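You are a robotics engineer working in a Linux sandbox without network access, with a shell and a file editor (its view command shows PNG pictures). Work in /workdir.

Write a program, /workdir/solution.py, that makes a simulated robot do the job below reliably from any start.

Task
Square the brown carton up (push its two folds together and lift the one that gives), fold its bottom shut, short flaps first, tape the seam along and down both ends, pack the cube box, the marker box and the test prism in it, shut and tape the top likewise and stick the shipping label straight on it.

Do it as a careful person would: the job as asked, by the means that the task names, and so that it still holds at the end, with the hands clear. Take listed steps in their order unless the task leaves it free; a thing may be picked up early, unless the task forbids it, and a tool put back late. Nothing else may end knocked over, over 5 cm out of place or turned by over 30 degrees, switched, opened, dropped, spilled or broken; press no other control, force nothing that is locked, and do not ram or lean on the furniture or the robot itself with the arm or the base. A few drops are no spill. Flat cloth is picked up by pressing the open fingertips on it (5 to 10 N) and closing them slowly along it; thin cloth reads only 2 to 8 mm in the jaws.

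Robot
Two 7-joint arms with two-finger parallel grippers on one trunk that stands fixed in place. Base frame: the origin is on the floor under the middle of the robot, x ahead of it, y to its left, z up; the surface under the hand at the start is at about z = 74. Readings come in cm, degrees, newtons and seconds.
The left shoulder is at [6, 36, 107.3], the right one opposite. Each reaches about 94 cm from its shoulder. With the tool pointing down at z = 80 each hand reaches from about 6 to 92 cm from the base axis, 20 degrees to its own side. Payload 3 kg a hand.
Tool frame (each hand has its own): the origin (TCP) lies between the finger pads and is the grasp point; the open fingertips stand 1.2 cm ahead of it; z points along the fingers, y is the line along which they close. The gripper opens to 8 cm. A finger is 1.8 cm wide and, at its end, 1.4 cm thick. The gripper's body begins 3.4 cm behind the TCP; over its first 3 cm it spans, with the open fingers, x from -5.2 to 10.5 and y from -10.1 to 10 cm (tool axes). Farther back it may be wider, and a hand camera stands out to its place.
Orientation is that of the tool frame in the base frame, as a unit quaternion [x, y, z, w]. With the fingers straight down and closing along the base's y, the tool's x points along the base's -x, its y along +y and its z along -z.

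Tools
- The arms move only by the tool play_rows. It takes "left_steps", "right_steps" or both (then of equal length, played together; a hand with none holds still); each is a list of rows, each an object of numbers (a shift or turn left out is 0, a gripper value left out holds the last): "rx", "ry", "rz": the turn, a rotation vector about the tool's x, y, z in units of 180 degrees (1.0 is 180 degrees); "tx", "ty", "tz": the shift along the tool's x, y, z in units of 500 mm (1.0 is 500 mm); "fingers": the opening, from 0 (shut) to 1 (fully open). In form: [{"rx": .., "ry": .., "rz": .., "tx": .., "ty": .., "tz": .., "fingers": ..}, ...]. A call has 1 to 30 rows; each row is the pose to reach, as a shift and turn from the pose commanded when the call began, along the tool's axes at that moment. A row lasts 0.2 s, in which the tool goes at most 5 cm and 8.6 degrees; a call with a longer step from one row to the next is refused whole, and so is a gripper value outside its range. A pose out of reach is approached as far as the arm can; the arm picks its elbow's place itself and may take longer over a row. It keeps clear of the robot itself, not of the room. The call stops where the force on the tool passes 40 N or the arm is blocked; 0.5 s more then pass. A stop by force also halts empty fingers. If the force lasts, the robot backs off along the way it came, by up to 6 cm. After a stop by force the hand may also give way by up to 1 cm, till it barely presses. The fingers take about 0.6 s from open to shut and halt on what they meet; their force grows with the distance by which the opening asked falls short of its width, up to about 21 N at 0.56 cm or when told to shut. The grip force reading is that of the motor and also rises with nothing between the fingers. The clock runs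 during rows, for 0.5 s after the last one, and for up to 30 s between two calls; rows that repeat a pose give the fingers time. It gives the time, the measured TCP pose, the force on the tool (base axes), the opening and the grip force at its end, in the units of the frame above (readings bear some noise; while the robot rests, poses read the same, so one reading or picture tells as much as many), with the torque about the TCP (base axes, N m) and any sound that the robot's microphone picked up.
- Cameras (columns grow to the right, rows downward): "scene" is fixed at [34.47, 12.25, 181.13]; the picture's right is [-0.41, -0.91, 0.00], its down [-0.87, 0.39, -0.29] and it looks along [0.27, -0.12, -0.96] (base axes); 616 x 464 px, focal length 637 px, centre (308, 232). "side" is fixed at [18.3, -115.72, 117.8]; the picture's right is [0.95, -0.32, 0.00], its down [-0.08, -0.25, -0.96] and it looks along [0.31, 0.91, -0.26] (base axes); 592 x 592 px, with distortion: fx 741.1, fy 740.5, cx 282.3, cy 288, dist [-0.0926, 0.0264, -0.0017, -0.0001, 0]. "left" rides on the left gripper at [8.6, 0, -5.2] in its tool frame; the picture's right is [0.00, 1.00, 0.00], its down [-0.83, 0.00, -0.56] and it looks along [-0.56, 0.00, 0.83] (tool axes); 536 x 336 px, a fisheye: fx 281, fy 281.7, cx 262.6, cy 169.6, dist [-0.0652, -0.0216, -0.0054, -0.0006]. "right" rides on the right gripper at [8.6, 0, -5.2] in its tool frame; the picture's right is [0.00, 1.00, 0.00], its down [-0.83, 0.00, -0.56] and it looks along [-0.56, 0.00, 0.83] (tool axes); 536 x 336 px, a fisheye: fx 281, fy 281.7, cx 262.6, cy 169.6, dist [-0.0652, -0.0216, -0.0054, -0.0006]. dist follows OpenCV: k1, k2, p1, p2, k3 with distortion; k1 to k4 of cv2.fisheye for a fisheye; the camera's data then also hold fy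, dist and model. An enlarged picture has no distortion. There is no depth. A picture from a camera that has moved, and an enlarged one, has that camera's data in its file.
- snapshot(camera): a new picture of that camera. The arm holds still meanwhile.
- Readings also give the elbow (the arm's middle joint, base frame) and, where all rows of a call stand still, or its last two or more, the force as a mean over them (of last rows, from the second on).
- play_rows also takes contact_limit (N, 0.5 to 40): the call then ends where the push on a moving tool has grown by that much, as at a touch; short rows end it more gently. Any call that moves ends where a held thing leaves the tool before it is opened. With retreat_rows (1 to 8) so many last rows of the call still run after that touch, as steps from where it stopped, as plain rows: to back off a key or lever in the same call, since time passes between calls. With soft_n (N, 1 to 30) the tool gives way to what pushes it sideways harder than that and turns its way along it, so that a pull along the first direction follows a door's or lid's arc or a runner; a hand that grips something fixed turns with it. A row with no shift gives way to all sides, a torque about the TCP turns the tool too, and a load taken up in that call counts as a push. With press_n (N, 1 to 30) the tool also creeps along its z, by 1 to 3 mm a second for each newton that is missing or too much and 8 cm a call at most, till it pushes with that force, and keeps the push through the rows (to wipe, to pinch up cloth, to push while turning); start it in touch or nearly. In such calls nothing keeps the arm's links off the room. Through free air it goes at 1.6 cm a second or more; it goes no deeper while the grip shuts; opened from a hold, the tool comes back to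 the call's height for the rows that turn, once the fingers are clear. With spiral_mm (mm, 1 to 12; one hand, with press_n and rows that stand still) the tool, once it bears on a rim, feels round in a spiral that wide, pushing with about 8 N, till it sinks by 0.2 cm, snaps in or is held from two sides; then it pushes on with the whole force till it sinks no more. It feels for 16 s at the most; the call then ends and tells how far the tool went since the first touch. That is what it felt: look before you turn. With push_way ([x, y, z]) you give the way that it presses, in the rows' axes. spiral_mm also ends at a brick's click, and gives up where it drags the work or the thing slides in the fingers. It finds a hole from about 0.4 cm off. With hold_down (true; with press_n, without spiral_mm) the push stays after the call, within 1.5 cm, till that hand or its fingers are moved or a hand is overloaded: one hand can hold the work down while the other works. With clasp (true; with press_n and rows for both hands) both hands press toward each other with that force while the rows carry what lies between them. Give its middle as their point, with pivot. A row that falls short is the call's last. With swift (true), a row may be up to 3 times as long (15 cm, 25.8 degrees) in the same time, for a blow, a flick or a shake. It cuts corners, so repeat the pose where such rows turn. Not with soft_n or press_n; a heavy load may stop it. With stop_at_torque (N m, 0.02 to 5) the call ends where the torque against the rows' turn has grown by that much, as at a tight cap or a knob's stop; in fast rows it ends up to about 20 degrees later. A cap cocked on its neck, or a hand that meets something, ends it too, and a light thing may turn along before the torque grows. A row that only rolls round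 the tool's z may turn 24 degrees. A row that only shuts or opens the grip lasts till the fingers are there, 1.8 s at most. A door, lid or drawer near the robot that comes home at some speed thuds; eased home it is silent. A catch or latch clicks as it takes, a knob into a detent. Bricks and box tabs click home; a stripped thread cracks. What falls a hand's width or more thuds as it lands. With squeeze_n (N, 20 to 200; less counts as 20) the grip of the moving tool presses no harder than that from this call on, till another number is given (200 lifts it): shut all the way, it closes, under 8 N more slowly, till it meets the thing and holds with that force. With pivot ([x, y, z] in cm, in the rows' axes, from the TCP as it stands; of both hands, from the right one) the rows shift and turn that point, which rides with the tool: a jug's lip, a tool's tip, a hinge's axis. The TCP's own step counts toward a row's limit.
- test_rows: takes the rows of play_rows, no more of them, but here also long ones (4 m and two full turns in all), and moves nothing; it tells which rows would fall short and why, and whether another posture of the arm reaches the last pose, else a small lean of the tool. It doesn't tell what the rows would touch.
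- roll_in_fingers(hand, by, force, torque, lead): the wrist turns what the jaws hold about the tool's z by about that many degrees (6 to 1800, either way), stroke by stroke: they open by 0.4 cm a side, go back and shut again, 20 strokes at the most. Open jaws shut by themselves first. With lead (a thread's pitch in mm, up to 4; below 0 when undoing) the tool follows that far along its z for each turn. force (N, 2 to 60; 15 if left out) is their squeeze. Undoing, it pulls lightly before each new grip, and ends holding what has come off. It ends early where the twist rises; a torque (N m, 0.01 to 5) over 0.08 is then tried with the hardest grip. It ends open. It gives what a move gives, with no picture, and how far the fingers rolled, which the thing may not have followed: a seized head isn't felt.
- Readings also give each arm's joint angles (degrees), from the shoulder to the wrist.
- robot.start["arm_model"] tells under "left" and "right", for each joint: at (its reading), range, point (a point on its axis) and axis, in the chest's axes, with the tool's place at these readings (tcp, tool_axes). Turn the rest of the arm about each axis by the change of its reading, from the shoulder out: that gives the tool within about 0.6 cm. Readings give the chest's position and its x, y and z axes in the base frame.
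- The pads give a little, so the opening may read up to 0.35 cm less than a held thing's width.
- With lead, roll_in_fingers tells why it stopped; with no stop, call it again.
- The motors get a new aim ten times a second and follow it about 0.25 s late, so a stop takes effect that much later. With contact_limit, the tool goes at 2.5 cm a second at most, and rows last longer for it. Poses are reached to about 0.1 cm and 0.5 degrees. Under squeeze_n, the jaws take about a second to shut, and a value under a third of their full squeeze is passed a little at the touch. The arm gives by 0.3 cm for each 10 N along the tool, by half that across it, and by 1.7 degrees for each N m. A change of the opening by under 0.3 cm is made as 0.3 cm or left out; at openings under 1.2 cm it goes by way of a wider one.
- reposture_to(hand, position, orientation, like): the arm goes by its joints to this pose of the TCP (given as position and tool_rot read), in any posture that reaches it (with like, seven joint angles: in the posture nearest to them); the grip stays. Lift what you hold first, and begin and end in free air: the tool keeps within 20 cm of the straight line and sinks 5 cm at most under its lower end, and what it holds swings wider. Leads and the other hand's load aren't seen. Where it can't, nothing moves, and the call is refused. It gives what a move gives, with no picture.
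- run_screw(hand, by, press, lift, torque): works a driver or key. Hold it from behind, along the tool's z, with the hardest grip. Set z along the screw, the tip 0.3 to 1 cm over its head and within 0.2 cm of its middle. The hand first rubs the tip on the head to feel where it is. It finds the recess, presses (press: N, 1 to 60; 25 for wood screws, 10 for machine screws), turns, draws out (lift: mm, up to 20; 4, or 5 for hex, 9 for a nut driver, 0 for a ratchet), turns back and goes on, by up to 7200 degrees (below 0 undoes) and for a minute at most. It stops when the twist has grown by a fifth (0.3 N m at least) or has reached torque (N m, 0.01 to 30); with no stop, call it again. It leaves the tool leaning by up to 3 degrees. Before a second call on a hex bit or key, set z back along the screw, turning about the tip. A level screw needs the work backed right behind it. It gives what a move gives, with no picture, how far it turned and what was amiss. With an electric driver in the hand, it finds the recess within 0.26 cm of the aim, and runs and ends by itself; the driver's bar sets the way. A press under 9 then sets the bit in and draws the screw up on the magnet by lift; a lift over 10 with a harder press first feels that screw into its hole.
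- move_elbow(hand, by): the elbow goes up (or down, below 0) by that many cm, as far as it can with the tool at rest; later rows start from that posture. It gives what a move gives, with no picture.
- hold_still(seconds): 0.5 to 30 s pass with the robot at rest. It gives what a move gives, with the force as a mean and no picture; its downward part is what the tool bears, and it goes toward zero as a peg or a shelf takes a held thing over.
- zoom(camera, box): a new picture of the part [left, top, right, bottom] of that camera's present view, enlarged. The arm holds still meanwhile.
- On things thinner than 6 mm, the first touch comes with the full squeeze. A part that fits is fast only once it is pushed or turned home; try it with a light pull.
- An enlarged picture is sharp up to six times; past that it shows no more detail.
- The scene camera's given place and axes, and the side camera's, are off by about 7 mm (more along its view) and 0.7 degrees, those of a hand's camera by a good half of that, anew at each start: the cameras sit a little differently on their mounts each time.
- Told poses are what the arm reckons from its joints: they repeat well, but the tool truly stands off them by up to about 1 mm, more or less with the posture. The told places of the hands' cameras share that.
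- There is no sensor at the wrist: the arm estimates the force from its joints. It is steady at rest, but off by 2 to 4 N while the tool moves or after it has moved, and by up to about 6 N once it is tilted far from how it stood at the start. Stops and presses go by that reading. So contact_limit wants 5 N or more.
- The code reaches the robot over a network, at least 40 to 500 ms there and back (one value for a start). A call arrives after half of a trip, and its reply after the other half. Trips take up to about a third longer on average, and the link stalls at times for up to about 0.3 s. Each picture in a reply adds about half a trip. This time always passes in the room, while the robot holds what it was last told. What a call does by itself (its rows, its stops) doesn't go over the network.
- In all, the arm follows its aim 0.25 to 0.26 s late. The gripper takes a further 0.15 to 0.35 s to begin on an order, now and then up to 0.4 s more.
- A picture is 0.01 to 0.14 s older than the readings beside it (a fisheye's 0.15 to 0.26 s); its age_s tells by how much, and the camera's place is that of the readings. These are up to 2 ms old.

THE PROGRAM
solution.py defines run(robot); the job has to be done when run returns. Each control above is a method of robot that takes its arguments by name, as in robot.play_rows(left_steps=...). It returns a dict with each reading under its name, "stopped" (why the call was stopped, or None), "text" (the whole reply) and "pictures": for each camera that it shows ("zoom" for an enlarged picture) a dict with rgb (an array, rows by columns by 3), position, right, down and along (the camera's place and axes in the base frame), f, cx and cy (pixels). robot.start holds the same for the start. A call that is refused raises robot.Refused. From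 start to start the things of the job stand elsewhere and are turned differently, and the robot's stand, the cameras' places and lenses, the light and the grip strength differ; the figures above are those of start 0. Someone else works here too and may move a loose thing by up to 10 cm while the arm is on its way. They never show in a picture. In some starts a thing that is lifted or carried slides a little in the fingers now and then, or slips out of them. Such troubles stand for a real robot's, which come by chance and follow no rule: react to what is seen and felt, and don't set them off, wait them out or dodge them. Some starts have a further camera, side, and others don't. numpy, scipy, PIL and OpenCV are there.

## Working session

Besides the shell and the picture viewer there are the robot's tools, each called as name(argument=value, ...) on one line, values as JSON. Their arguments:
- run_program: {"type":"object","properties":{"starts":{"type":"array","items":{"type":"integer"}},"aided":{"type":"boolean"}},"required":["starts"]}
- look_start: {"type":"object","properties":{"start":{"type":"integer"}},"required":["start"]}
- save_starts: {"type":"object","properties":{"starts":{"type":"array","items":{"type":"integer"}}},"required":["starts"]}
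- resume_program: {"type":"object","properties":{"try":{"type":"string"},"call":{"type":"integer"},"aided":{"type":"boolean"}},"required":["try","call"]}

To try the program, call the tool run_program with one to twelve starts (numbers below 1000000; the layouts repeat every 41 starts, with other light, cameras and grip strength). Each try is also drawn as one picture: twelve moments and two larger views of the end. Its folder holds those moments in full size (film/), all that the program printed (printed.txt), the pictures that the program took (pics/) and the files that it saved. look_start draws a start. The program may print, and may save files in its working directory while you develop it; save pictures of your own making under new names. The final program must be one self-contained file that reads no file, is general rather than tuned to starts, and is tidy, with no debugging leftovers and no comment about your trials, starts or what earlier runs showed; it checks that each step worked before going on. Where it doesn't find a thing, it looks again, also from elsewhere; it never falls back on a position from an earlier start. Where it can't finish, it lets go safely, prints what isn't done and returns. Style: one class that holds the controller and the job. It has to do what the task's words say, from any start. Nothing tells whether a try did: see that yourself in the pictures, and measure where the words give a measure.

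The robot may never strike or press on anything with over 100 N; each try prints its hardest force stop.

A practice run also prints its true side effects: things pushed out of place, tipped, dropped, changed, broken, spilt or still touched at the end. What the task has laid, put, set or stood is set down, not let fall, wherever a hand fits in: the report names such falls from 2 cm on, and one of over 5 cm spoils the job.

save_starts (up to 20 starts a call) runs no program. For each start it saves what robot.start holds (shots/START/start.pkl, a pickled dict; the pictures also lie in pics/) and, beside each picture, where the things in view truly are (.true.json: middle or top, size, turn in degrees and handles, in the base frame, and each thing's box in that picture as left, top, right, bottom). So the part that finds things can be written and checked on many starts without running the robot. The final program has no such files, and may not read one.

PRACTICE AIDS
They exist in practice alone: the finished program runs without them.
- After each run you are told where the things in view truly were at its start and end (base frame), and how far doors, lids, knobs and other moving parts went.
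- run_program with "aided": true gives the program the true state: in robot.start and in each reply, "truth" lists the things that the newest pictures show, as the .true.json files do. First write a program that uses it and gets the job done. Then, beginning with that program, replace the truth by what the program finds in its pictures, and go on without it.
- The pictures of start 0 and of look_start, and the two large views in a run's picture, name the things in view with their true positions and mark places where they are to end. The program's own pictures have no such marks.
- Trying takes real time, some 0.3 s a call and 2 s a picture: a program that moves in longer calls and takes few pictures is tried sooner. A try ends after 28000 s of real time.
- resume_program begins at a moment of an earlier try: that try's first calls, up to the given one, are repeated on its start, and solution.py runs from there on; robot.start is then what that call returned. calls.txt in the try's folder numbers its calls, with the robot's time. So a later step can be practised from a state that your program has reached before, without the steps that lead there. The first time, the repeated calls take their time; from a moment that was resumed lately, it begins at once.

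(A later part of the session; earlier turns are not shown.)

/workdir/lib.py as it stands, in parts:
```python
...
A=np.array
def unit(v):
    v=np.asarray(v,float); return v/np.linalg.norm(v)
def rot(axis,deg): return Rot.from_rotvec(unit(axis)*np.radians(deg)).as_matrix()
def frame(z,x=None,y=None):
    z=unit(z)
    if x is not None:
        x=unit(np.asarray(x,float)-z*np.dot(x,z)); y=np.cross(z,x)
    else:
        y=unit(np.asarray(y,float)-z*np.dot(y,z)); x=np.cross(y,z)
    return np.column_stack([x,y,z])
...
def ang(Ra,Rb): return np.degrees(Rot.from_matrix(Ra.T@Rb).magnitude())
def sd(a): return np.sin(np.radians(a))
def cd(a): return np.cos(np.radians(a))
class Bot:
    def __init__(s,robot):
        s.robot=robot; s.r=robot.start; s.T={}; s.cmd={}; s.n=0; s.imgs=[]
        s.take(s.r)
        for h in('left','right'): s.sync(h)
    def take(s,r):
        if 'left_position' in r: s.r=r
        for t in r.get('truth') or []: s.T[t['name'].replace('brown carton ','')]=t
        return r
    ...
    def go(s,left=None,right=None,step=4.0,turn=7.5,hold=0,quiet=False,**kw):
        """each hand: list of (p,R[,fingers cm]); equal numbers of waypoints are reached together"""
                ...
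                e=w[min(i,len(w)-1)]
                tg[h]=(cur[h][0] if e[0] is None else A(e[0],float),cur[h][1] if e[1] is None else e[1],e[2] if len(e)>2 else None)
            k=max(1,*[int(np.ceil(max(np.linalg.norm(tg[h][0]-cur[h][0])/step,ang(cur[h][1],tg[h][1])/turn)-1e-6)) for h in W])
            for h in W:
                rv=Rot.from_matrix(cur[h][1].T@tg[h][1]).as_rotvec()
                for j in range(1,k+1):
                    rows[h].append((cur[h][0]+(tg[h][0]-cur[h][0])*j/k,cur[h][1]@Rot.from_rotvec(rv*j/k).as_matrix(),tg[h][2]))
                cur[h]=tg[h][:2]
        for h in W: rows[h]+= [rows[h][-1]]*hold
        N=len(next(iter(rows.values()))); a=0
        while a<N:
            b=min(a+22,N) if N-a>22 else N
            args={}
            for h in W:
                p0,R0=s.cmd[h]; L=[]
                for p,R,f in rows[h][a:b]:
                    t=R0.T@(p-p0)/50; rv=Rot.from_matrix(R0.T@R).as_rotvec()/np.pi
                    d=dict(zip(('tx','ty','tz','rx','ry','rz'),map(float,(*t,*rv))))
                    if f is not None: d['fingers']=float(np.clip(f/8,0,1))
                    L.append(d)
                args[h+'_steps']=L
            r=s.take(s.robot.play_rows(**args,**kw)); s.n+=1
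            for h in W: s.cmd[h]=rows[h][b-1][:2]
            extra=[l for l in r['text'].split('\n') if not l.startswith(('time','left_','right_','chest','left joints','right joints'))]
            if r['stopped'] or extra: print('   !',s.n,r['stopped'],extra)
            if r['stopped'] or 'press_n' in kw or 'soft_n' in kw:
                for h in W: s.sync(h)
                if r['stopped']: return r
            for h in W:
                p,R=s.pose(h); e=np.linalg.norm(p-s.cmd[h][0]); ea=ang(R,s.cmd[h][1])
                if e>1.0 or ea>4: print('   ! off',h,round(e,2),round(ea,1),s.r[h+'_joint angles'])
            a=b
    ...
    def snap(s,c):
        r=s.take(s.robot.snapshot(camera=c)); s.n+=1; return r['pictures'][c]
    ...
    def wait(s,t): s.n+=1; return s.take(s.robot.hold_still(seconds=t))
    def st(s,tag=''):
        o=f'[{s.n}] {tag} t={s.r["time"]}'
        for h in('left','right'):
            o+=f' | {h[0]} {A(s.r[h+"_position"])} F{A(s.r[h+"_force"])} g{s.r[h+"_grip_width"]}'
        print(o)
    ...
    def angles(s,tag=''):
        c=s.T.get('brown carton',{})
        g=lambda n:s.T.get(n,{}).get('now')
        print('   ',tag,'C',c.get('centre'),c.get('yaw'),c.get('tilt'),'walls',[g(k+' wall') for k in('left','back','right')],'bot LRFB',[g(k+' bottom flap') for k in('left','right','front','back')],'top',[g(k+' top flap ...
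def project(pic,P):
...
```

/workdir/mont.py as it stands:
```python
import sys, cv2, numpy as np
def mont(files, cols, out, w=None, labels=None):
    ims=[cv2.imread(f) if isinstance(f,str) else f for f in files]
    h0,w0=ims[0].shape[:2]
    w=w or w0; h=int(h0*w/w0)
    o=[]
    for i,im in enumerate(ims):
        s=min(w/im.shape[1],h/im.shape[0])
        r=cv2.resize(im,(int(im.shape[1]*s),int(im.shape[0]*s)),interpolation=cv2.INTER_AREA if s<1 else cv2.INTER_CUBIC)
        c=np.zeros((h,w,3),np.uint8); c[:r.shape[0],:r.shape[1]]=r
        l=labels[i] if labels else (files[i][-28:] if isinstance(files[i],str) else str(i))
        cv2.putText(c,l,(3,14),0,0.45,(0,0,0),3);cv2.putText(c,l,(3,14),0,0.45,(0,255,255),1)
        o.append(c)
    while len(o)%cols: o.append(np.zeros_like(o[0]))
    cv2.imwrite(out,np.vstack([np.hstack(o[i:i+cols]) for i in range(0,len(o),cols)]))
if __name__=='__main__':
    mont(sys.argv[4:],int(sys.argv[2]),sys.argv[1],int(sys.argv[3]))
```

View /workdir/v/a.png

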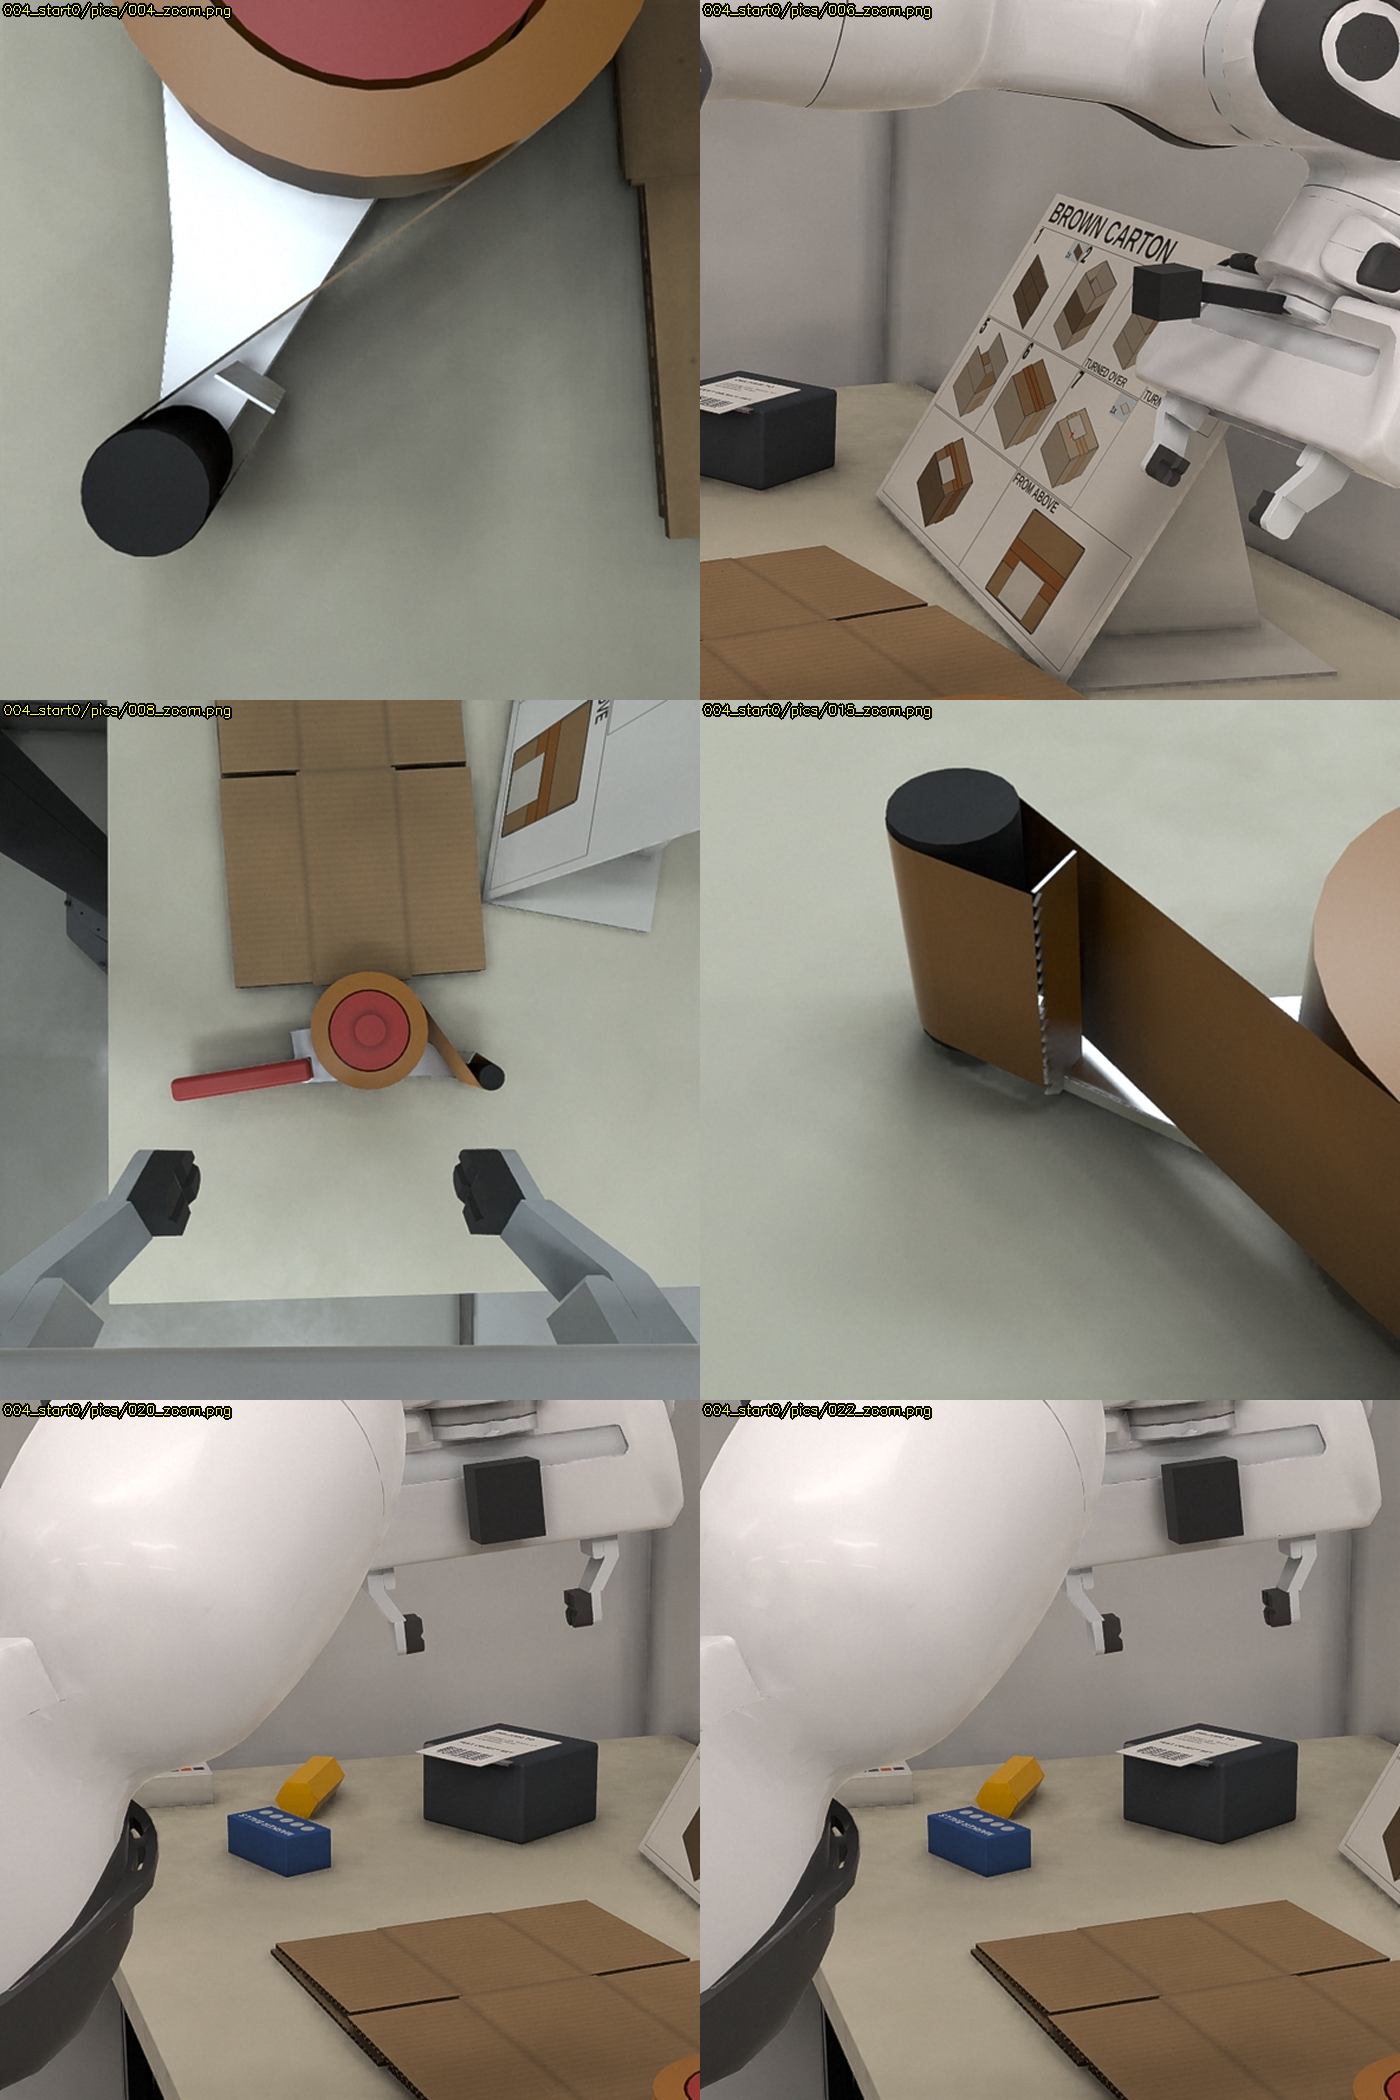

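```bash
cd /workdir && cat > dev.py <<'E'
import json, numpy as np, cv2, pickle
from lib import *
def load(f):
    d=json.load(open(f.replace('.png','.json')))
    for k in('position','right','down','along','dist'):
        if k in d: d[k]=np.array(d[k],float)
    d['rgb']=cv2.imread(f)[:,:,::-1].copy(); return d
def ray(p,u):
    a=(u[0]-p['cx'])/p['f']; b=(u[1]-p['cy'])/p.get('fy',p['f'])
    if p.get('model')=='fisheye':
        K=np.array([[p['f'],0,p['cx']],[0,p['fy'],p['cy']],[0,0,1]]); a,b=cv2.fisheye.undistortPoints(np.array([[u]],float),K,p['dist'])[0,0]
    elif p.get('model'):
        K=np.array([[p['f'],0,p['cx']],[0,p['fy'],p['cy']],[0,0,1]]); a,b=cv2.undistortPoints(np.array([[u]],float),K,p['dist'])[0,0]
    return a*p['right']+b*p['down']+p['along']
def onz(p,u,z):
    d=ray(p,u); return p['position']+d*(z-p['position'][2])/d[2]
E
python3 - <<'E'
from dev import *
p=load('runs/004_start0/pics/008_zoom.png'); print(p['rgb'].shape); s=p['rgb'].shape[1]/700
Rg=rot(Z,9); h=A([48.9,-48.2,76.9])
def g(p,u,z): return Rg.T@(onz(p,(u[0]*s-.5,u[1]*s-.5),z)-h)
for n,u,z in [('h0a',(172,378),78.6),('h0b',(175,401),78.6),('h1a',(310,357),78.6),('h1b',(312,379),78.6),('roll',(369,330),79.3),('rollL',(311,330),79.3),('rollR',(428,330),79.3),('hub',(369,328),79.8),('roller',(492,377),79.4),('blade',(477,352),79.4),('blade0',(469,360),79.4),('plate',(291,331),74.2)]: print(n,g(p,u,z))
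p=load('runs/004_start0/pics/004_zoom.png')
for n,u,z in [('roller',(145,489),79.4),('rl',(81,489),79.4),('rr',(209,489),79.4),('blade',(277,413),79.4),('blade0',(217,376),79.4),('tape',(530,137),79.4),('plate',(378,199),74.2),('plate',(172,262),74.2)]: print(n,g(p,u,z))
E
```

```text
(536, 536, 3)
h0a [-6.03  1.37  1.7 ]
h0b [-6.09 -0.78  1.7 ]
h1a [6.91 1.28 1.7 ]
h1b [ 6.77 -0.79  1.7 ]
roll [12.7  2.9  2.4]
rollL [7.42 3.73 2.4 ]
rollR [18.14  2.04  2.4 ]
hub [12.66  3.06  2.9 ]
roller [23.36 -3.21  2.5 ]
blade [22.32 -0.69  2.5 ]
blade0 [21.46 -1.31  2.5 ]
plate [ 5.15  4.28 -2.7 ]
roller [23.34 -3.61  2.5 ]
rl [23.15 -4.81  2.5 ]
rr [23.53 -2.41  2.5 ]
blade [22.3 -0.9  2.5]
blade0 [21.43 -1.91  2.5 ]
tape [17.9   4.63  2.5 ]
plate [18.2   1.87 -2.7 ]
plate [18.89 -3.11 -2.7 ]
```

```bash
cd /workdir && python3 - <<'E'
import json,glob,pickle,numpy as np
names=set()
for i in range(40):
    T={}
    for f in glob.glob(f'shots/{i}/pics/*.true.json'):
        for t in json.load(open(f))['things']: T[t['name']]=t; names.add(t['name'])
    d=pickle.load(open(f'shots/{i}/start.pkl','rb'))
    def f(n):
        k=[k for k in T if k.endswith(n)]
        if not k: return '       -        '
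        t=T[k[0]]; return '%5.1f %5.1f %4.0f'%(t['centre'][0],t['centre'][1],t['yaw'])
    print(f'{i:2d}',f('carton'),'|',f('gun'),'|',f('leaflet'),'|',f('label'),'|',T['brown carton']['size'],T['brown carton']['foot_top_z'][0],'S' if 'side' in d['pictures'] else '-',np.round(d['left_position']).astype(int),np.round(d['right_position']).astype(int),np.round(d['pictures']['scene']['position']).astype(int),int(d['pictures']['scene']['f']), d['chest position'][2])
print(names)
for i in range(0,40,8):
    d=pickle.load(open(f'shots/{i}/start.pkl','rb'))
    print({k:(v['rgb'].shape,v['f'],v.get('model')) for k,v in d['pictures'].items()})
E
```

```text
 0  59.2 -11.2  -86 |        -         |        -         |  71.8  23.9  -61 | [22.0, 10.1, 0.4] 74.0 S [ 57  38 107] [ 55 -17 104] [ 34  12 181] 637 107.31
 1  64.1  -9.6  -77 |  74.6 -46.8   24 |        -         |  75.8  30.3 -108 | [22.0, 10.1, 0.4] 74.0 S [ 48  20 108] [ 60 -26 105] [ 49  -4 177] 515 107.31
 2  50.3  -9.2 -108 |        -         |        -         |  58.0  20.0  -90 | [22.0, 10.1, 0.4] 74.0 S [ 46  25 103] [ 54 -13 102] [ 52  29 174] 512 107.29
 3  63.9  -3.4 -103 |        -         |        -         |  77.8  23.3 -125 | [22.0, 10.1, 0.4] 74.0 S [ 56  32 108] [ 53 -18 102] [ 52   2 175] 494 107.29
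 4  57.4 -10.2  -95 |  59.5 -43.4  -18 |        -         |  72.4  24.2  -97 | [22.0, 10.1, 0.4] 74.0 S [ 48  25 100] [ 64 -23 108] [ 34  24 176] 629 107.29
 5  57.9 -16.7 -106 |        -         |        -         |  65.4  10.0  -70 | [22.0, 10.1, 0.4] 74.0 S [ 59  20 102] [ 47 -23 103] [ 42  -8 183] 578 107.28
 6  61.9  -7.9  -78 |        -         |        -         |  79.2  26.7 -127 | [22.0, 10.1, 0.4] 74.0 S [ 63  30 108] [ 52 -23 107] [ 56  -4 179] 469 107.3
 7  71.6 -15.6  -69 |        -         |        -         |  84.6  23.3 -109 | [22.0, 10.1, 0.4] 74.0 S [ 62  29 104] [ 56 -20  98] [ 42  13 174] 556 107.3
 8  65.5  -2.5  -79 |        -         |        -         |  75.9  18.3  -78 | [22.0, 10.1, 0.4] 74.0 S [42 30 98] [ 64 -15 105] [ 43  33 173] 445 107.31
 9  58.7  -5.8  -72 |        -         |        -         |  70.6  19.1 -126 | [22.0, 10.1, 0.4] 74.0 S [ 55  26 104] [ 50 -17 103] [ 46 -20 174] 636 107.3
10  66.0  -8.2 -106 |        -         |        -         |  78.0  20.0  -90 | [22.0, 10.1, 0.4] 74.0 S [ 53  29 105] [ 64 -21  99] [ 44  13 177] 528 107.29
11  61.9 -13.4 -105 |        -         |  86.2 -11.7  -97 |  63.1  27.4  -89 | [22.0, 10.1, 0.4] 74.0 S [ 53  27 102] [ 64 -20 107] [ 62  15 177] 562 107.3
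12  67.5   3.0  -90 |        -         |        -         |  83.0  30.0  -90 | [22.0, 10.1, 0.4] 74.0 S [ 56  39 102] [48 -6 99] [ 53   5 180] 498 107.29
13  65.9  -8.1  -89 |        -         |        -         |  76.5  28.0 -100 | [22.0, 10.1, 0.4] 74.0 S [ 56  31 108] [ 55 -18 101] [ 74   3 177] 534 107.29
14  62.6  -5.8  -97 |        -         |        -         |  87.9  23.6  -65 | [22.0, 10.1, 0.4] 74.0 S [57 38 98] [ 61 -11 108] [ 56  14 180] 482 107.31
15  57.6  -7.8  -90 |        -         |        -         |  68.0  20.0  -90 | [22.0, 10.1, 0.4] 74.0 S [ 55  32 108] [ 59 -10 108] [ 85  -2 176] 637 107.32
16  62.8  -3.2 -100 |        -         |        -         |  71.7  22.3 -104 | [22.0, 10.1, 0.4] 74.0 S [ 54  32 108] [48 -7 98] [ 55  -4 181] 614 107.29
17  72.9  -4.3  -95 |        -         |        -         |  87.7  26.6  -94 | [22.0, 10.1, 0.4] 74.0 S [ 57  27 108] [ 53 -18 103] [ 56  29 176] 465 107.29
18  59.9  -7.2  -84 |        -         |        -         |  68.0  20.0  -90 | [22.0, 10.1, 0.4] 74.0 S [ 62  26 108] [ 51 -12 103] [ 92   3 172] 580 107.29Traceback (most recent call last):
  File "<stdin>", line 12, in <module>
KeyError: 'brown carton'
```

```bash
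cd /workdir && python3 - <<'E'
import json,glob,pickle,numpy as np
for i in range(19,40):
    T={}
    for f in glob.glob(f'shots/{i}/pics/*.true.json'):
        for t in json.load(open(f))['things']: T[t['name']]=t
    d=pickle.load(open(f'shots/{i}/start.pkl','rb'))
    def f(n):
        k=[k for k in T if k.endswith(n)]
        if not k: return '       -        '
        t=T[k[0]]; return '%5.1f %5.1f %4.0f'%(t['centre'][0],t['centre'][1],t.get('yaw',0))
    print(f'{i:2d}',f('carton'),'|',f('gun'),'|',f('leaflet'),'|',f('label'),'|',[k for k in T if 'left wall' in k][:1],'S' if 'side' in d['pictures'] else '-',np.round(d['pictures']['scene']['position']).astype(int),int(d['pictures']['scene']['f']))
for i in range(0,40,13):
    d=pickle.load(open(f'shots/{i}/start.pkl','rb'))
    print({k:(v['rgb'].shape,v['f'],v.get('model')) for k,v in d['pictures'].items()})
E
cat > ortho.py <<'E'
from dev import *
from mont import mont
import sys
def ortho(p,z=74,x0=20,x1=115,y0=-70,y1=65,s=3.5):
    xs=np.arange(x1,x0,-1/s); ys=np.arange(y1,y0,-1/s)
    P=np.stack([*np.meshgrid(xs,ys,indexing='ij'),np.full((len(xs),len(ys)),z)],-1)
    u=project(p,P.reshape(-1,3)).reshape(len(xs),len(ys),2).astype(np.float32)
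    im=cv2.remap(p['rgb'][:,:,::-1],u[...,0],u[...,1],cv2.INTER_LINEAR)
    for x in range(20,120,20): cv2.line(im,(0,int((x1-x)*s)),(12,int((x1-x)*s)),(0,255,0))
    for y in range(-60,70,20): cv2.line(im,(int((y1-y)*s),len(xs)-12),(int((y1-y)*s),len(xs)),(0,255,0))
    return im
if __name__=='__main__':
    L=list(map(int,sys.argv[1:]))
    mont([ortho(load(f'shots/{i}/pics/000_scene.png')) for i in L],5,'v/a.png',400,[str(i) for i in L])
E
python3 ortho.py $(seq 12 36)
```

```text
19        -         |        -         |        -         |  69.2  40.1  -88 | ['brown carton left wall'] S [ 40  10 176] 637
20  57.5  -2.0  -90 |        -         |        -         |  73.0  25.0  -90 | ['brown carton left wall'] S [ 53  18 182] 456
21  57.5   3.0  -90 |        -         |        -         |  73.0  30.0  -90 | ['brown carton left wall'] S [ 41  25 180] 547
22  67.5  -6.6  -76 |  67.1 -49.1    3 |        -         |  90.2  13.3  -51 | ['brown carton left wall'] S [ 45   1 179] 571
23  55.9  -9.0   -4 |        -         |        -         |  76.1  15.7 -118 | ['brown carton left wall'] S [ 27  15 214] 637
24  52.5  -7.0  -90 |        -         |        -         |  68.0  20.0  -90 | ['brown carton left wall'] S [ 37   2 182] 502
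25        -         |        -         |        -         |  84.6  22.3  -83 | ['brown carton left wall'] S [ 45  15 178] 604
26  54.2  -5.0  -71 |        -         |        -         |  73.1  18.6 -108 | ['brown carton left wall'] S [ 43  20 180] 481
27  67.6  -6.3  -67 |        -         |        -         |  77.8  27.3  -85 | ['brown carton left wall'] S [ 31   2 174] 637
28  49.1 -13.5  -57 |  57.4 -52.0   -6 |        -         |  71.2  22.0  -74 | ['brown carton left wall'] S [ 29  20 173] 484
29  62.5  -7.0  -90 |        -         |        -         |  78.0  20.0  -90 | ['brown carton left wall'] S [ 69  -3 182] 637
30        -         |  69.5 -46.9  -21 |        -         |  81.2  19.7 -116 | ['brown carton left wall'] S [ 41   1 175] 636
31        -         |        -         |        -         |  73.0  30.0  -90 | ['brown carton left wall'] S [ 38  35 170] 463
32  65.8 -11.7  -83 |        -         |        -         |  83.0  20.0  -90 | ['brown carton left wall'] S [ 97  12 174] 533
33  56.7  -7.6 -109 |        -         |        -         |  65.5  20.1  -91 | ['brown carton left wall'] S [ 87  14 183] 551
34  50.2  -4.2  -89 |        -         |        -         |  62.5  16.6 -114 | ['brown carton left wall'] S [ 17  18 210] 637
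35  64.0   2.5  -94 |  65.0 -40.6   24 |        -         |  82.9  30.9  -83 | ['brown carton left wall'] S [ 45   5 183] 531
36  69.1   3.2  -81 |  64.9 -38.3    5 |        -         |  78.0  30.0  -90 | ['brown carton left wall'] S [ 47  20 177] 523
37  54.4  -1.4  -16 |  62.8 -45.8   29 |        -         |  73.0  27.8 -103 | ['brown carton left wall'] S [ 39  -2 180] 544
38  60.5   2.0  -83 |        -         |        -         |  80.3  25.4 -114 | ['brown carton left wall'] S [ 33  19 176] 566
39  50.7  -6.7  -37 |  55.2 -46.8    9 |  88.3 -24.6 -102 |  62.5  14.2  -65 | ['brown carton left wall'] S [ 53  -9 182] 502
{'scene': ((464, 616, 3), 637.4, None), 'right': ((336, 536, 3), 281.0, 'fisheye'), 'left': ((336, 536, 3), 281.0, 'fisheye'), 'side': ((592, 592, 3), 741.1, 'radial')}
{'scene': ((464, 616, 3), 534.1, None), 'right': ((336, 536, 3), 281.0, 'fisheye'), 'left': ((336, 536, 3), 281.0, 'fisheye'), 'side': ((592, 592, 3), 741.1, 'radial')}
{'scene': ((464, 616, 3), 481.2, None), 'right': ((336, 536, 3), 281.0, 'fisheye'), 'left': ((336, 536, 3), 281.0, 'fisheye'), 'side': ((592, 592, 3), 471.8, 'radial')}
{'scene': ((464, 616, 3), 502.2, None), 'right': ((336, 536, 3), 281.0, 'fisheye'), 'left': ((336, 536, 3), 281.0, 'fisheye'), 'side': ((592, 592, 3), 517.0, 'radial')}
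```

View /workdir/v/a.png

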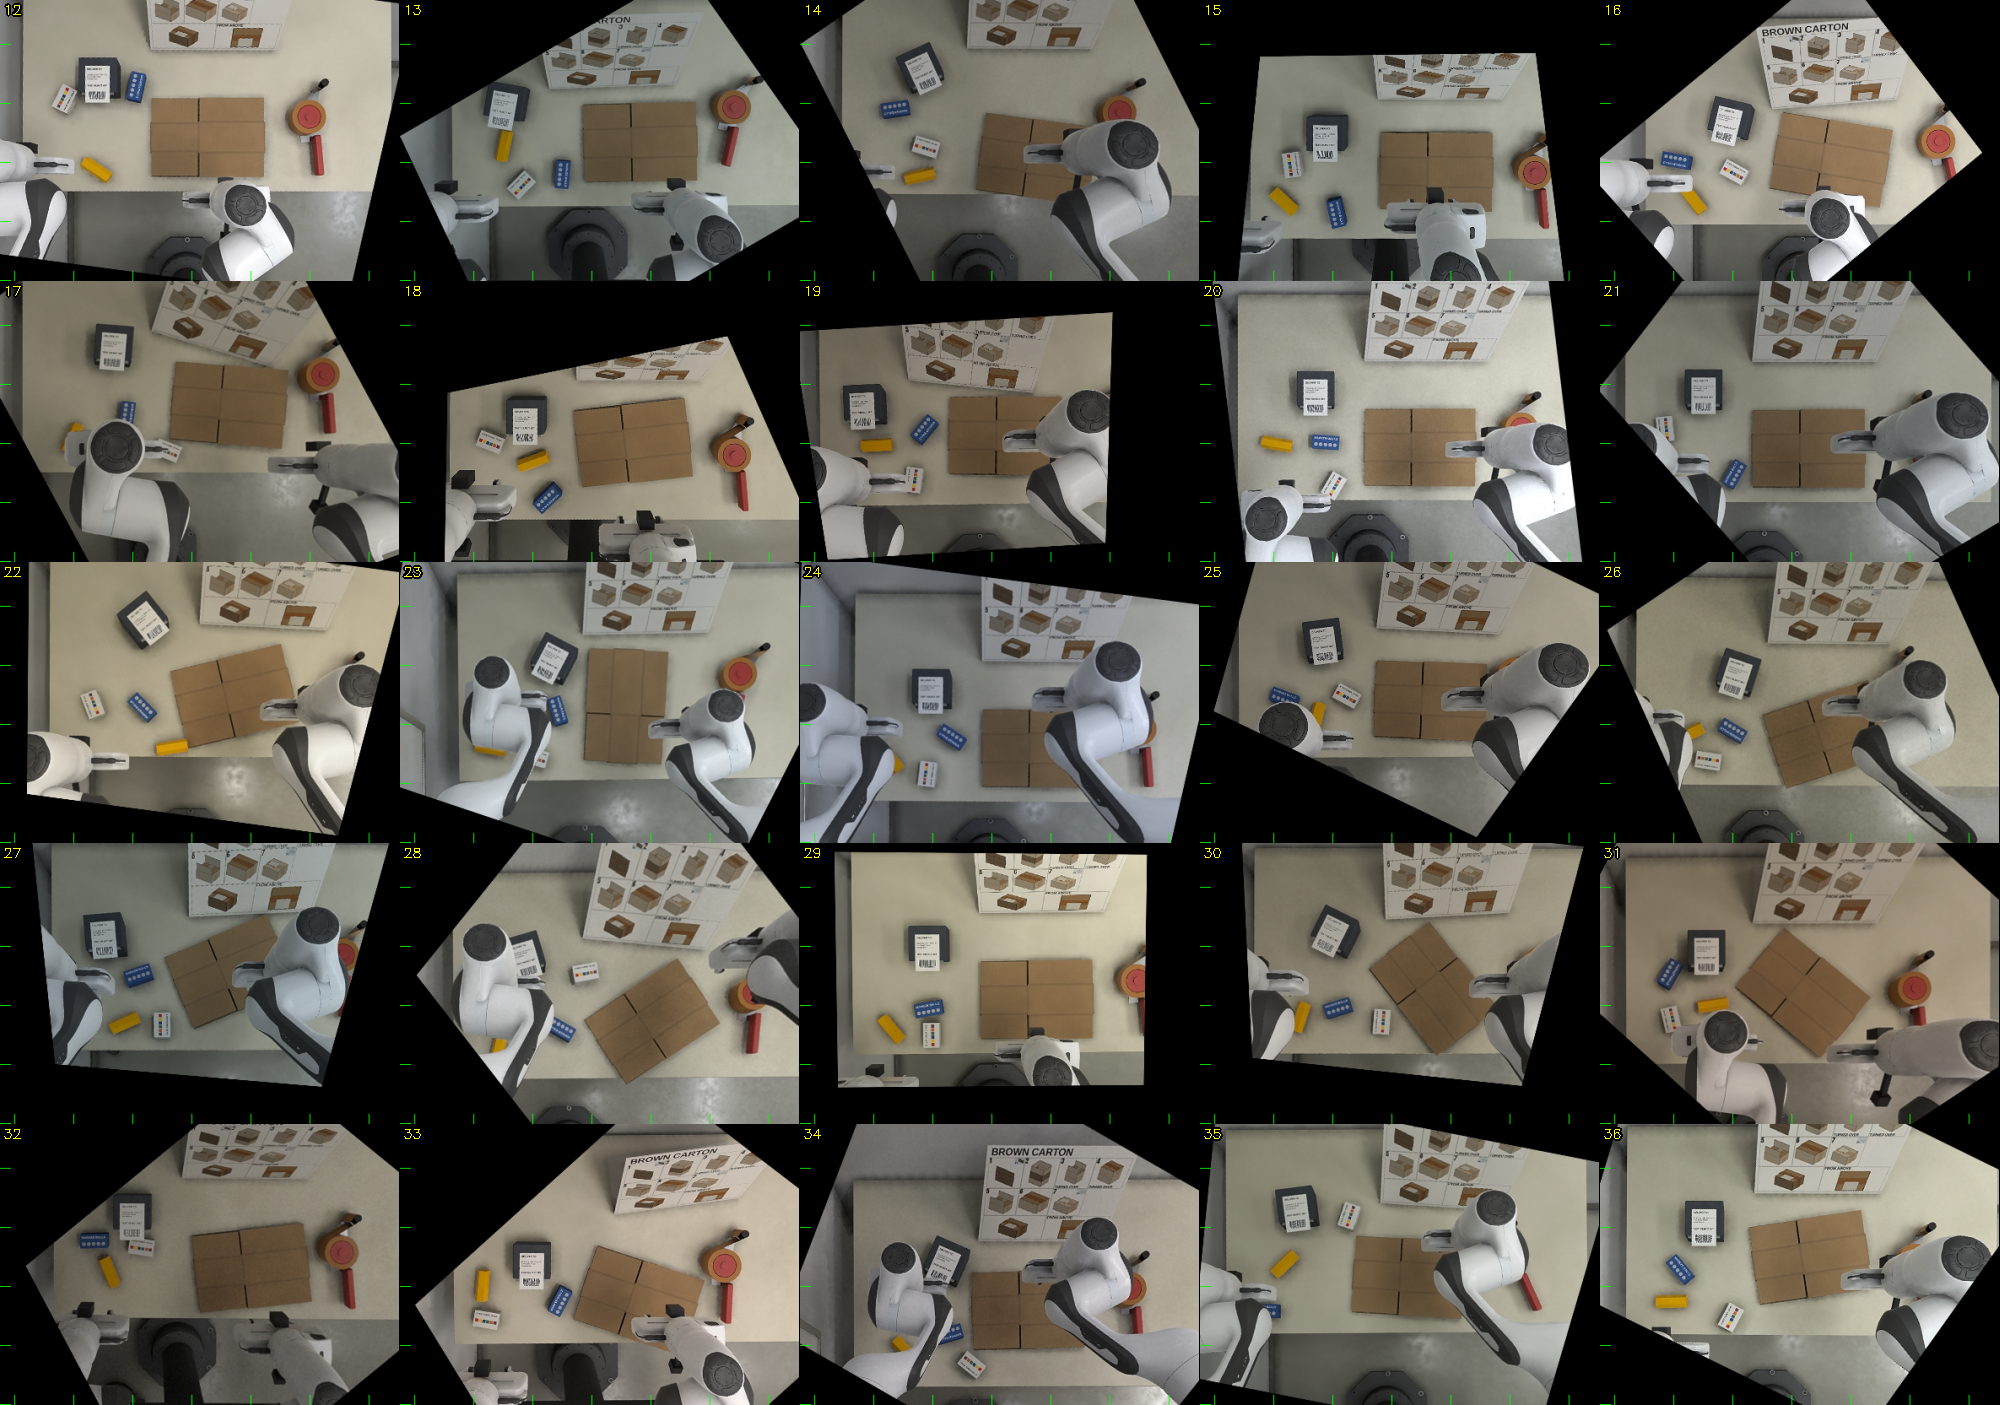

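```bash
cd /workdir && cat > kin.py <<'E'
class Arm:
    def __init__(s,m,chest):
        s.at=A(m['at']); s.lim=A(m['range']); s.pt=A(m['point'])+chest; s.ax=A([unit(a) for a in m['axis']])
        s.p0=A(m['tcp'])+chest; s.R0=Rot.from_matrix(A(m['tool_axes']).T).as_matrix()
    def fk(s,q):
        R=np.eye(3); t=np.zeros(3); P=[]; W=[]
        Rs=Rot.from_rotvec(s.ax*np.radians(A(q)-s.at)[:,None]).as_matrix()
        for i in range(7):
            P.append(R@s.pt[i]+t); W.append(R@s.ax[i])
            t=t+R@(s.pt[i]-Rs[i]@s.pt[i]); R=R@Rs[i]
        return R@s.p0+t,R@s.R0,A(P),A(W)
    def ik(s,p,R,q,n=60,bias=None):
        q=A(q,float)
        for i in range(n):
            p1,R1,P,W=s.fk(q)
            e=np.r_[(p-p1)/30,Rot.from_matrix(R@R1.T).as_rotvec()]
            if np.abs(e).max()<3e-4 and (bias is None or i>25): break
            J=np.vstack([np.cross(W,p1-P).T/30,W.T]); m=np.linalg.norm(e)
            if m>.3: e*=.3/m
            Ji=J.T@np.linalg.inv(J@J.T+1e-3*np.eye(6)); d=Ji@e
            if bias is not None and i<25:
                nv=np.linalg.svd(J)[2][-1]; d+=nv*np.clip(nv@np.radians(bias(q))*.5,-.15,.15)
            q=np.clip(q+np.degrees(d),s.lim[:,0]+1,s.lim[:,1]-1)
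        p1,R1,_,_=s.fk(q)
        return q,np.linalg.norm(p-p1)+ang(R,R1)*.3
E
python3 - <<'E'
s=open('/workdir/lib.py').read()
s=s.replace("class Bot:",open('/workdir/kin.py').read()+"class Bot:")
s=s.replace("""        for h in W: rows[h]+= [rows[h][-1]]*hold""","""        for h in W: rows[h]+= [rows[h][-1]]*(hold if hold else 1)""")
open('/workdir/lib.py','w').write(s)
E
cat > e2.py <<'E'
def run(robot):
    b=Bot(robot); b.snap('scene'); c=b.T['brown carton']; C=A(c['centre']); C[2]=74
    u=rot(Z,c['yaw'])@X; v=np.cross(Z,u)
    P=lambda a,bb,z: C+a*u+bb*v+z*Z
    RL=frame(-Z*cd(15)+u*sd(15),x=-u); RR=frame(-Z*cd(15)-u*sd(15),x=u)
    b.go(left=(P(-14,0,25),RL,5),right=(P(29.5,0,25),RR,5))
    b.go(left=(P(-13,0,1.7),RL),right=(P(29,0,1.7),RR),step=2.5); b.st(); b.q()
    b.go(left=(P(-12.0,0,1.7),RL),step=1)
    def fold(th): return P(11+17.0*cd(th)+0.2,0,1.7+16*sd(th)-0.9*min(1,th/20))
    for a,e in((0,20),(20,40),(40,60)):
        b.go(right=[(fold(t),RR) for t in np.arange(a,e+1,2.5)],step=1); b.st(f'th{e}'); b.snap('side'); b.angles()
    b.go(right=[(fold(t)+3*u,RR) for t in(60,)]+[(P(32,0,18),RR)],step=1); b.wait(1); b.snap('side'); b.angles('released')
    b.wait(10); b.snap('side'); b.angles('10s')
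E
./mk e2.py
```

```text
(no output)
```

run_program(starts=[20], aided=true)

```text
start 20: the program ran to its end; ended at 31 s after 15 calls; force stops 1, the hardest at 40 N; side effects: none; picture: runs/005_start20/film.png
truly, at the start (base frame, cm): brown carton middle [57.5, -2.0, 74.2], turned -90.0 degrees; cube box middle [44.6, 19.2, 75.5], turned -30.0 degrees; brown carton inside top [53.0, -2.0, 82.3], turned -90.0 degrees; marker box middle [59.1, 21.9, 75.7], turned -94.0 degrees; test prism middle [58.5, 38.2, 75.8], turned -10.0 degrees; shipping label middle [73.0, 25.0, 81.5], turned -90.0 degrees; brown carton back wall middle [57.5, -18.0, 75.1], turned to 178.0 degrees (shut 90.0, open 0.0); brown carton right wall middle [57.5, -21.0, 74.5], turned to 2.0 degrees (shut 90.0, open 0.0); brown carton back bottom flap middle [48.4, -18.0, 75.1], turned to 0.0 degrees (shut 90.0, open 0.0); brown carton right bottom flap middle [48.8, -21.0, 74.5], turned to -0.0 degrees (shut 90.0, open 0.0); brown carton back top flap middle [66.6, -18.0, 75.1], turned to 0.0 degrees (shut 90.0, open 0.0); brown carton right top flap middle [66.3, -21.0, 74.5], turned to -0.0 degrees (shut 90.0, open 0.0); brown carton front bottom flap middle [48.4, -2.0, 74.2], turned to 0.0 degrees (shut 90.0, open 0.0); brown carton left wall middle [57.5, 1.0, 74.8], turned to 2.0 degrees (shut 90.0, open 0.0); brown carton left bottom flap middle [48.8, 1.0, 74.8], turned to 0.0 degrees (shut 90.0, open 0.0); brown carton front top flap middle [66.6, -2.0, 74.2], turned to 0.0 degrees (shut 90.0, open 0.0)
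truly, at the end (base frame, cm): brown carton middle [57.5, -2.0, 74.2], turned -90.0 degrees; cube box middle [44.6, 19.2, 75.5], turned -30.0 degrees; brown carton inside top [53.0, -2.0, 82.3], turned -90.0 degrees; marker box middle [59.1, 21.9, 75.7], turned -94.0 degrees; test prism middle [58.5, 38.2, 75.8], turned -10.0 degrees; shipping label middle [73.0, 25.0, 81.5], turned -90.0 degrees; brown carton left wall middle [57.5, 1.0, 74.8], turned to 2.0 degrees (shut 90.0, open 0.0); brown carton left top flap middle [66.2, 1.0, 74.8], turned to 0.0 degrees (shut 90.0, open 0.0); brown carton left bottom flap middle [48.8, 1.0, 74.8], turned to 0.0 degrees (shut 90.0, open 0.0); brown carton front top flap middle [66.6, -2.0, 74.2], turned to 0.0 degrees (shut 90.0, open 0.0); brown carton front bottom flap middle [48.4, -2.0, 74.2], turned to 0.0 degrees (shut 90.0, open 0.0); red tape gun middle [59.9, -43.4, 76.9], turned 5.0 degrees; brown carton right wall middle [57.5, -21.0, 74.5], turned to 2.0 degrees (shut 90.0, open 0.0); brown carton back wall middle [57.5, -18.0, 75.1], turned to 178.0 degrees (shut 90.0, open 0.0); brown carton right bottom flap middle [48.8, -21.0, 74.5], turned to -0.0 degrees (shut 90.0, open 0.0); brown carton right top flap middle [66.3, -21.0, 74.5], turned to -0.0 degrees (shut 90.0, open 0.0)
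truly, parts that move: brown carton back wall turns from 90 (shut) to 0 (open) degrees: 178 at the start, 178 to 178 on the way, 178 at the end; brown carton right wall turns from 90 (shut) to 0 (open) degrees: 2 at the start, 2 to 2 on the way, 2 at the end; brown carton back bottom flap turns from 90 (shut) to 0 (open) degrees: 0 at the start, 0 to 0 on the way, 0 at the end; brown carton right bottom flap turns from 90 (shut) to 0 (open) degrees: -0 at the start, -0 to -0 on the way, -0 at the end; brown carton back top flap turns from 90 (shut) to 0 (open) degrees: 0 at the start, 0 to 0 on the way, 0 at the end; brown carton right top flap turns from 90 (shut) to 0 (open) degrees: -0 at the start, -0 to -0 on the way, -0 at the end; brown carton front bottom flap turns from 90 (shut) to 0 (open) degrees: 0 at the start, 0 to 0 on the way, 0 at the end; brown carton left wall turns from 90 (shut) to 0 (open) degrees: 2 at the start, 2 to 2 on the way, 2 at the end
   ! 3 stopped in row 11 (right hand): the force on the tool passed its limit at 40 N (the readings are from after the stop); the commanded pose is now the measured one ['stops so far: 1, the hardest at 40 N', 'stopped in row 11 (right hand): the force on the tool passed its limit at 40 N (the readings are from after the stop); the commanded pose is now the measured one']
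[3]  t=6.3 | l [57.44 11.06 76.87] F[-0.1 -0.1 -0.9] g5.02 | r [ 57.59 -31.    77.07] F[ 0.8 -0.8  1.3] g5.02
   q [18.7, 33.9, 6.9, 122.9, 30.2, 20.0, -94.0] [2.1, 28.8, 2.8, 130.2, 34.8, 23.7, -117.6]
   ! 4 None ['stops so far: 1, the hardest at 40 N']
   ! 5 None ['stops so far: 1, the hardest at 40 N']
[5] th20 t=10.2 | l [57.53  9.98 75.78] F[ 0.6  1.2 -0.3] g5.02 | r [ 57.51 -29.21  80.27] F[ 0.8 -2.2  0.2] g5.02
     C [57.5, -2.0, 74.2] -90.0 0 walls [2.0, 178.0, 2.0] bot LRFB [0.0, -0.0, 0.0, 0.0] top [0.0, -0.0, 0.0, 0.0]
   ! 7 None ['stops so far: 1, the hardest at 40 N']
[7] th40 t=12.9 | l [57.52  9.99 75.78] F[ 0.6  1.2 -0.3] g5.02 | r [ 57.48 -26.25  85.13] F[ 1.1 -1.4  0.8] g5.02
     C [57.5, -2.0, 74.2] -90.0 0 walls [2.0, 178.0, 2.0] bot LRFB [0.0, -0.0, 0.0, 0.0] top [0.0, -0.0, 0.0, 0.0]
   ! 9 None ['stops so far: 1, the hardest at 40 N']
[9] th60 t=15.6 | l [57.53  9.98 75.78] F[-0.5  0.3  0.4] g5.02 | r [ 57.48 -21.79  88.74] F[ 1.  -1.7  0.4] g5.02
     C [57.5, -2.0, 74.2] -90.0 0 walls [2.0, 178.0, 2.0] bot LRFB [0.0, -0.0, 0.0, 0.0] top [0.0, -0.0, 0.0, 0.0]
   ! 11 None ['stops so far: 1, the hardest at 40 N']
    released C [57.5, -2.0, 74.2] -90.0 0 walls [2.0, 178.0, 2.0] bot LRFB [0.0, -0.0, 0.0, 0.0] top [0.0, -0.0, 0.0, 0.0]
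    10s C [57.5, -2.0, 74.2] -90.0 0 walls [2.0, 178.0, 2.0] bot LRFB [0.0, -0.0, 0.0, 0.0] top [0.0, -0.0, 0.0, 0.0]
```

```bash
cd /workdir && python3 mont.py v/a.png 2 600 runs/005_start20/film/0[2-3]* $(ls runs/005_start20/pics/*side.png | sed -n 2,3p)
```

```text
(no output)
```

View /workdir/v/a.png

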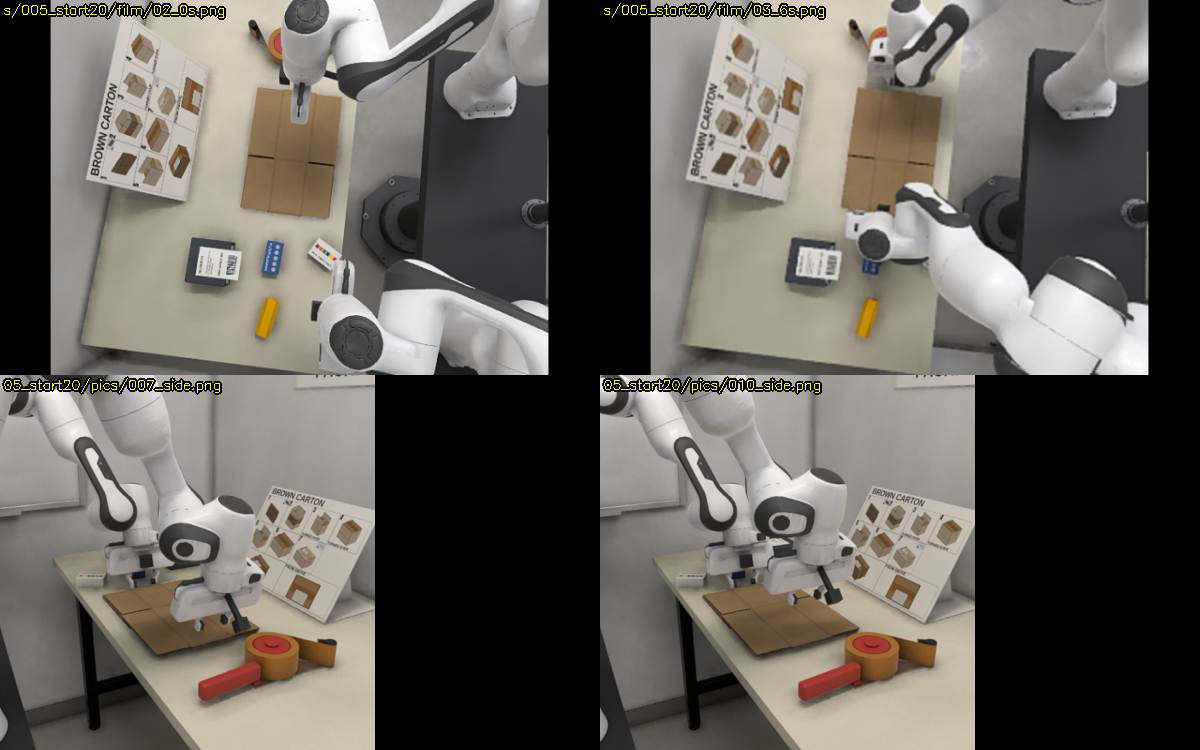

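```bash
cd /workdir && sed -i "s/if not l.startswith(('time',/if not l.startswith(('stops so far','stopped in','time',/" lib.py && cat > e2.py <<'E'
def run(robot):
    b=Bot(robot); b.snap('scene'); c=b.T['brown carton']; C=A(c['centre']); C[2]=74
    u=rot(Z,c['yaw'])@X; v=np.cross(Z,u)
    P=lambda a,bb,z: C+a*u+bb*v+z*Z
    RL=frame(-Z*cd(5)+u*sd(5),x=-u); RR=frame(-Z,x=-v)
    b.go(left=(P(-14,0,25),RL,5),right=(P(30,0,25),RR,0))
    b.go(left=(P(-13,0,1.5),RL),right=(P(29.5,0,1.5),RR),step=2.5); b.st(); b.q()
    b.go(left=(P(-12.0,0,1.5),RL),step=1)
    def fold(th): return P(11+16.0*cd(th)+1.45,0,1.5+16*sd(th)-1.4*min(1,th/20))
    for a,e in((0,20),(20,40),(40,60)):
        b.go(right=[(fold(t),RR) for t in np.arange(a,e+1,2.5)],step=1); b.st(f'th{e}'); b.snap('side'); b.angles()
    b.go(right=[(fold(t)+3*u,RR) for t in(60,)]+[(P(32,0,18),RR)],step=1); b.wait(1); b.snap('side'); b.angles('released')
    b.wait(10); b.snap('side'); b.angles('10s')
E
./mk e2.py
```

```text
(no output)
```

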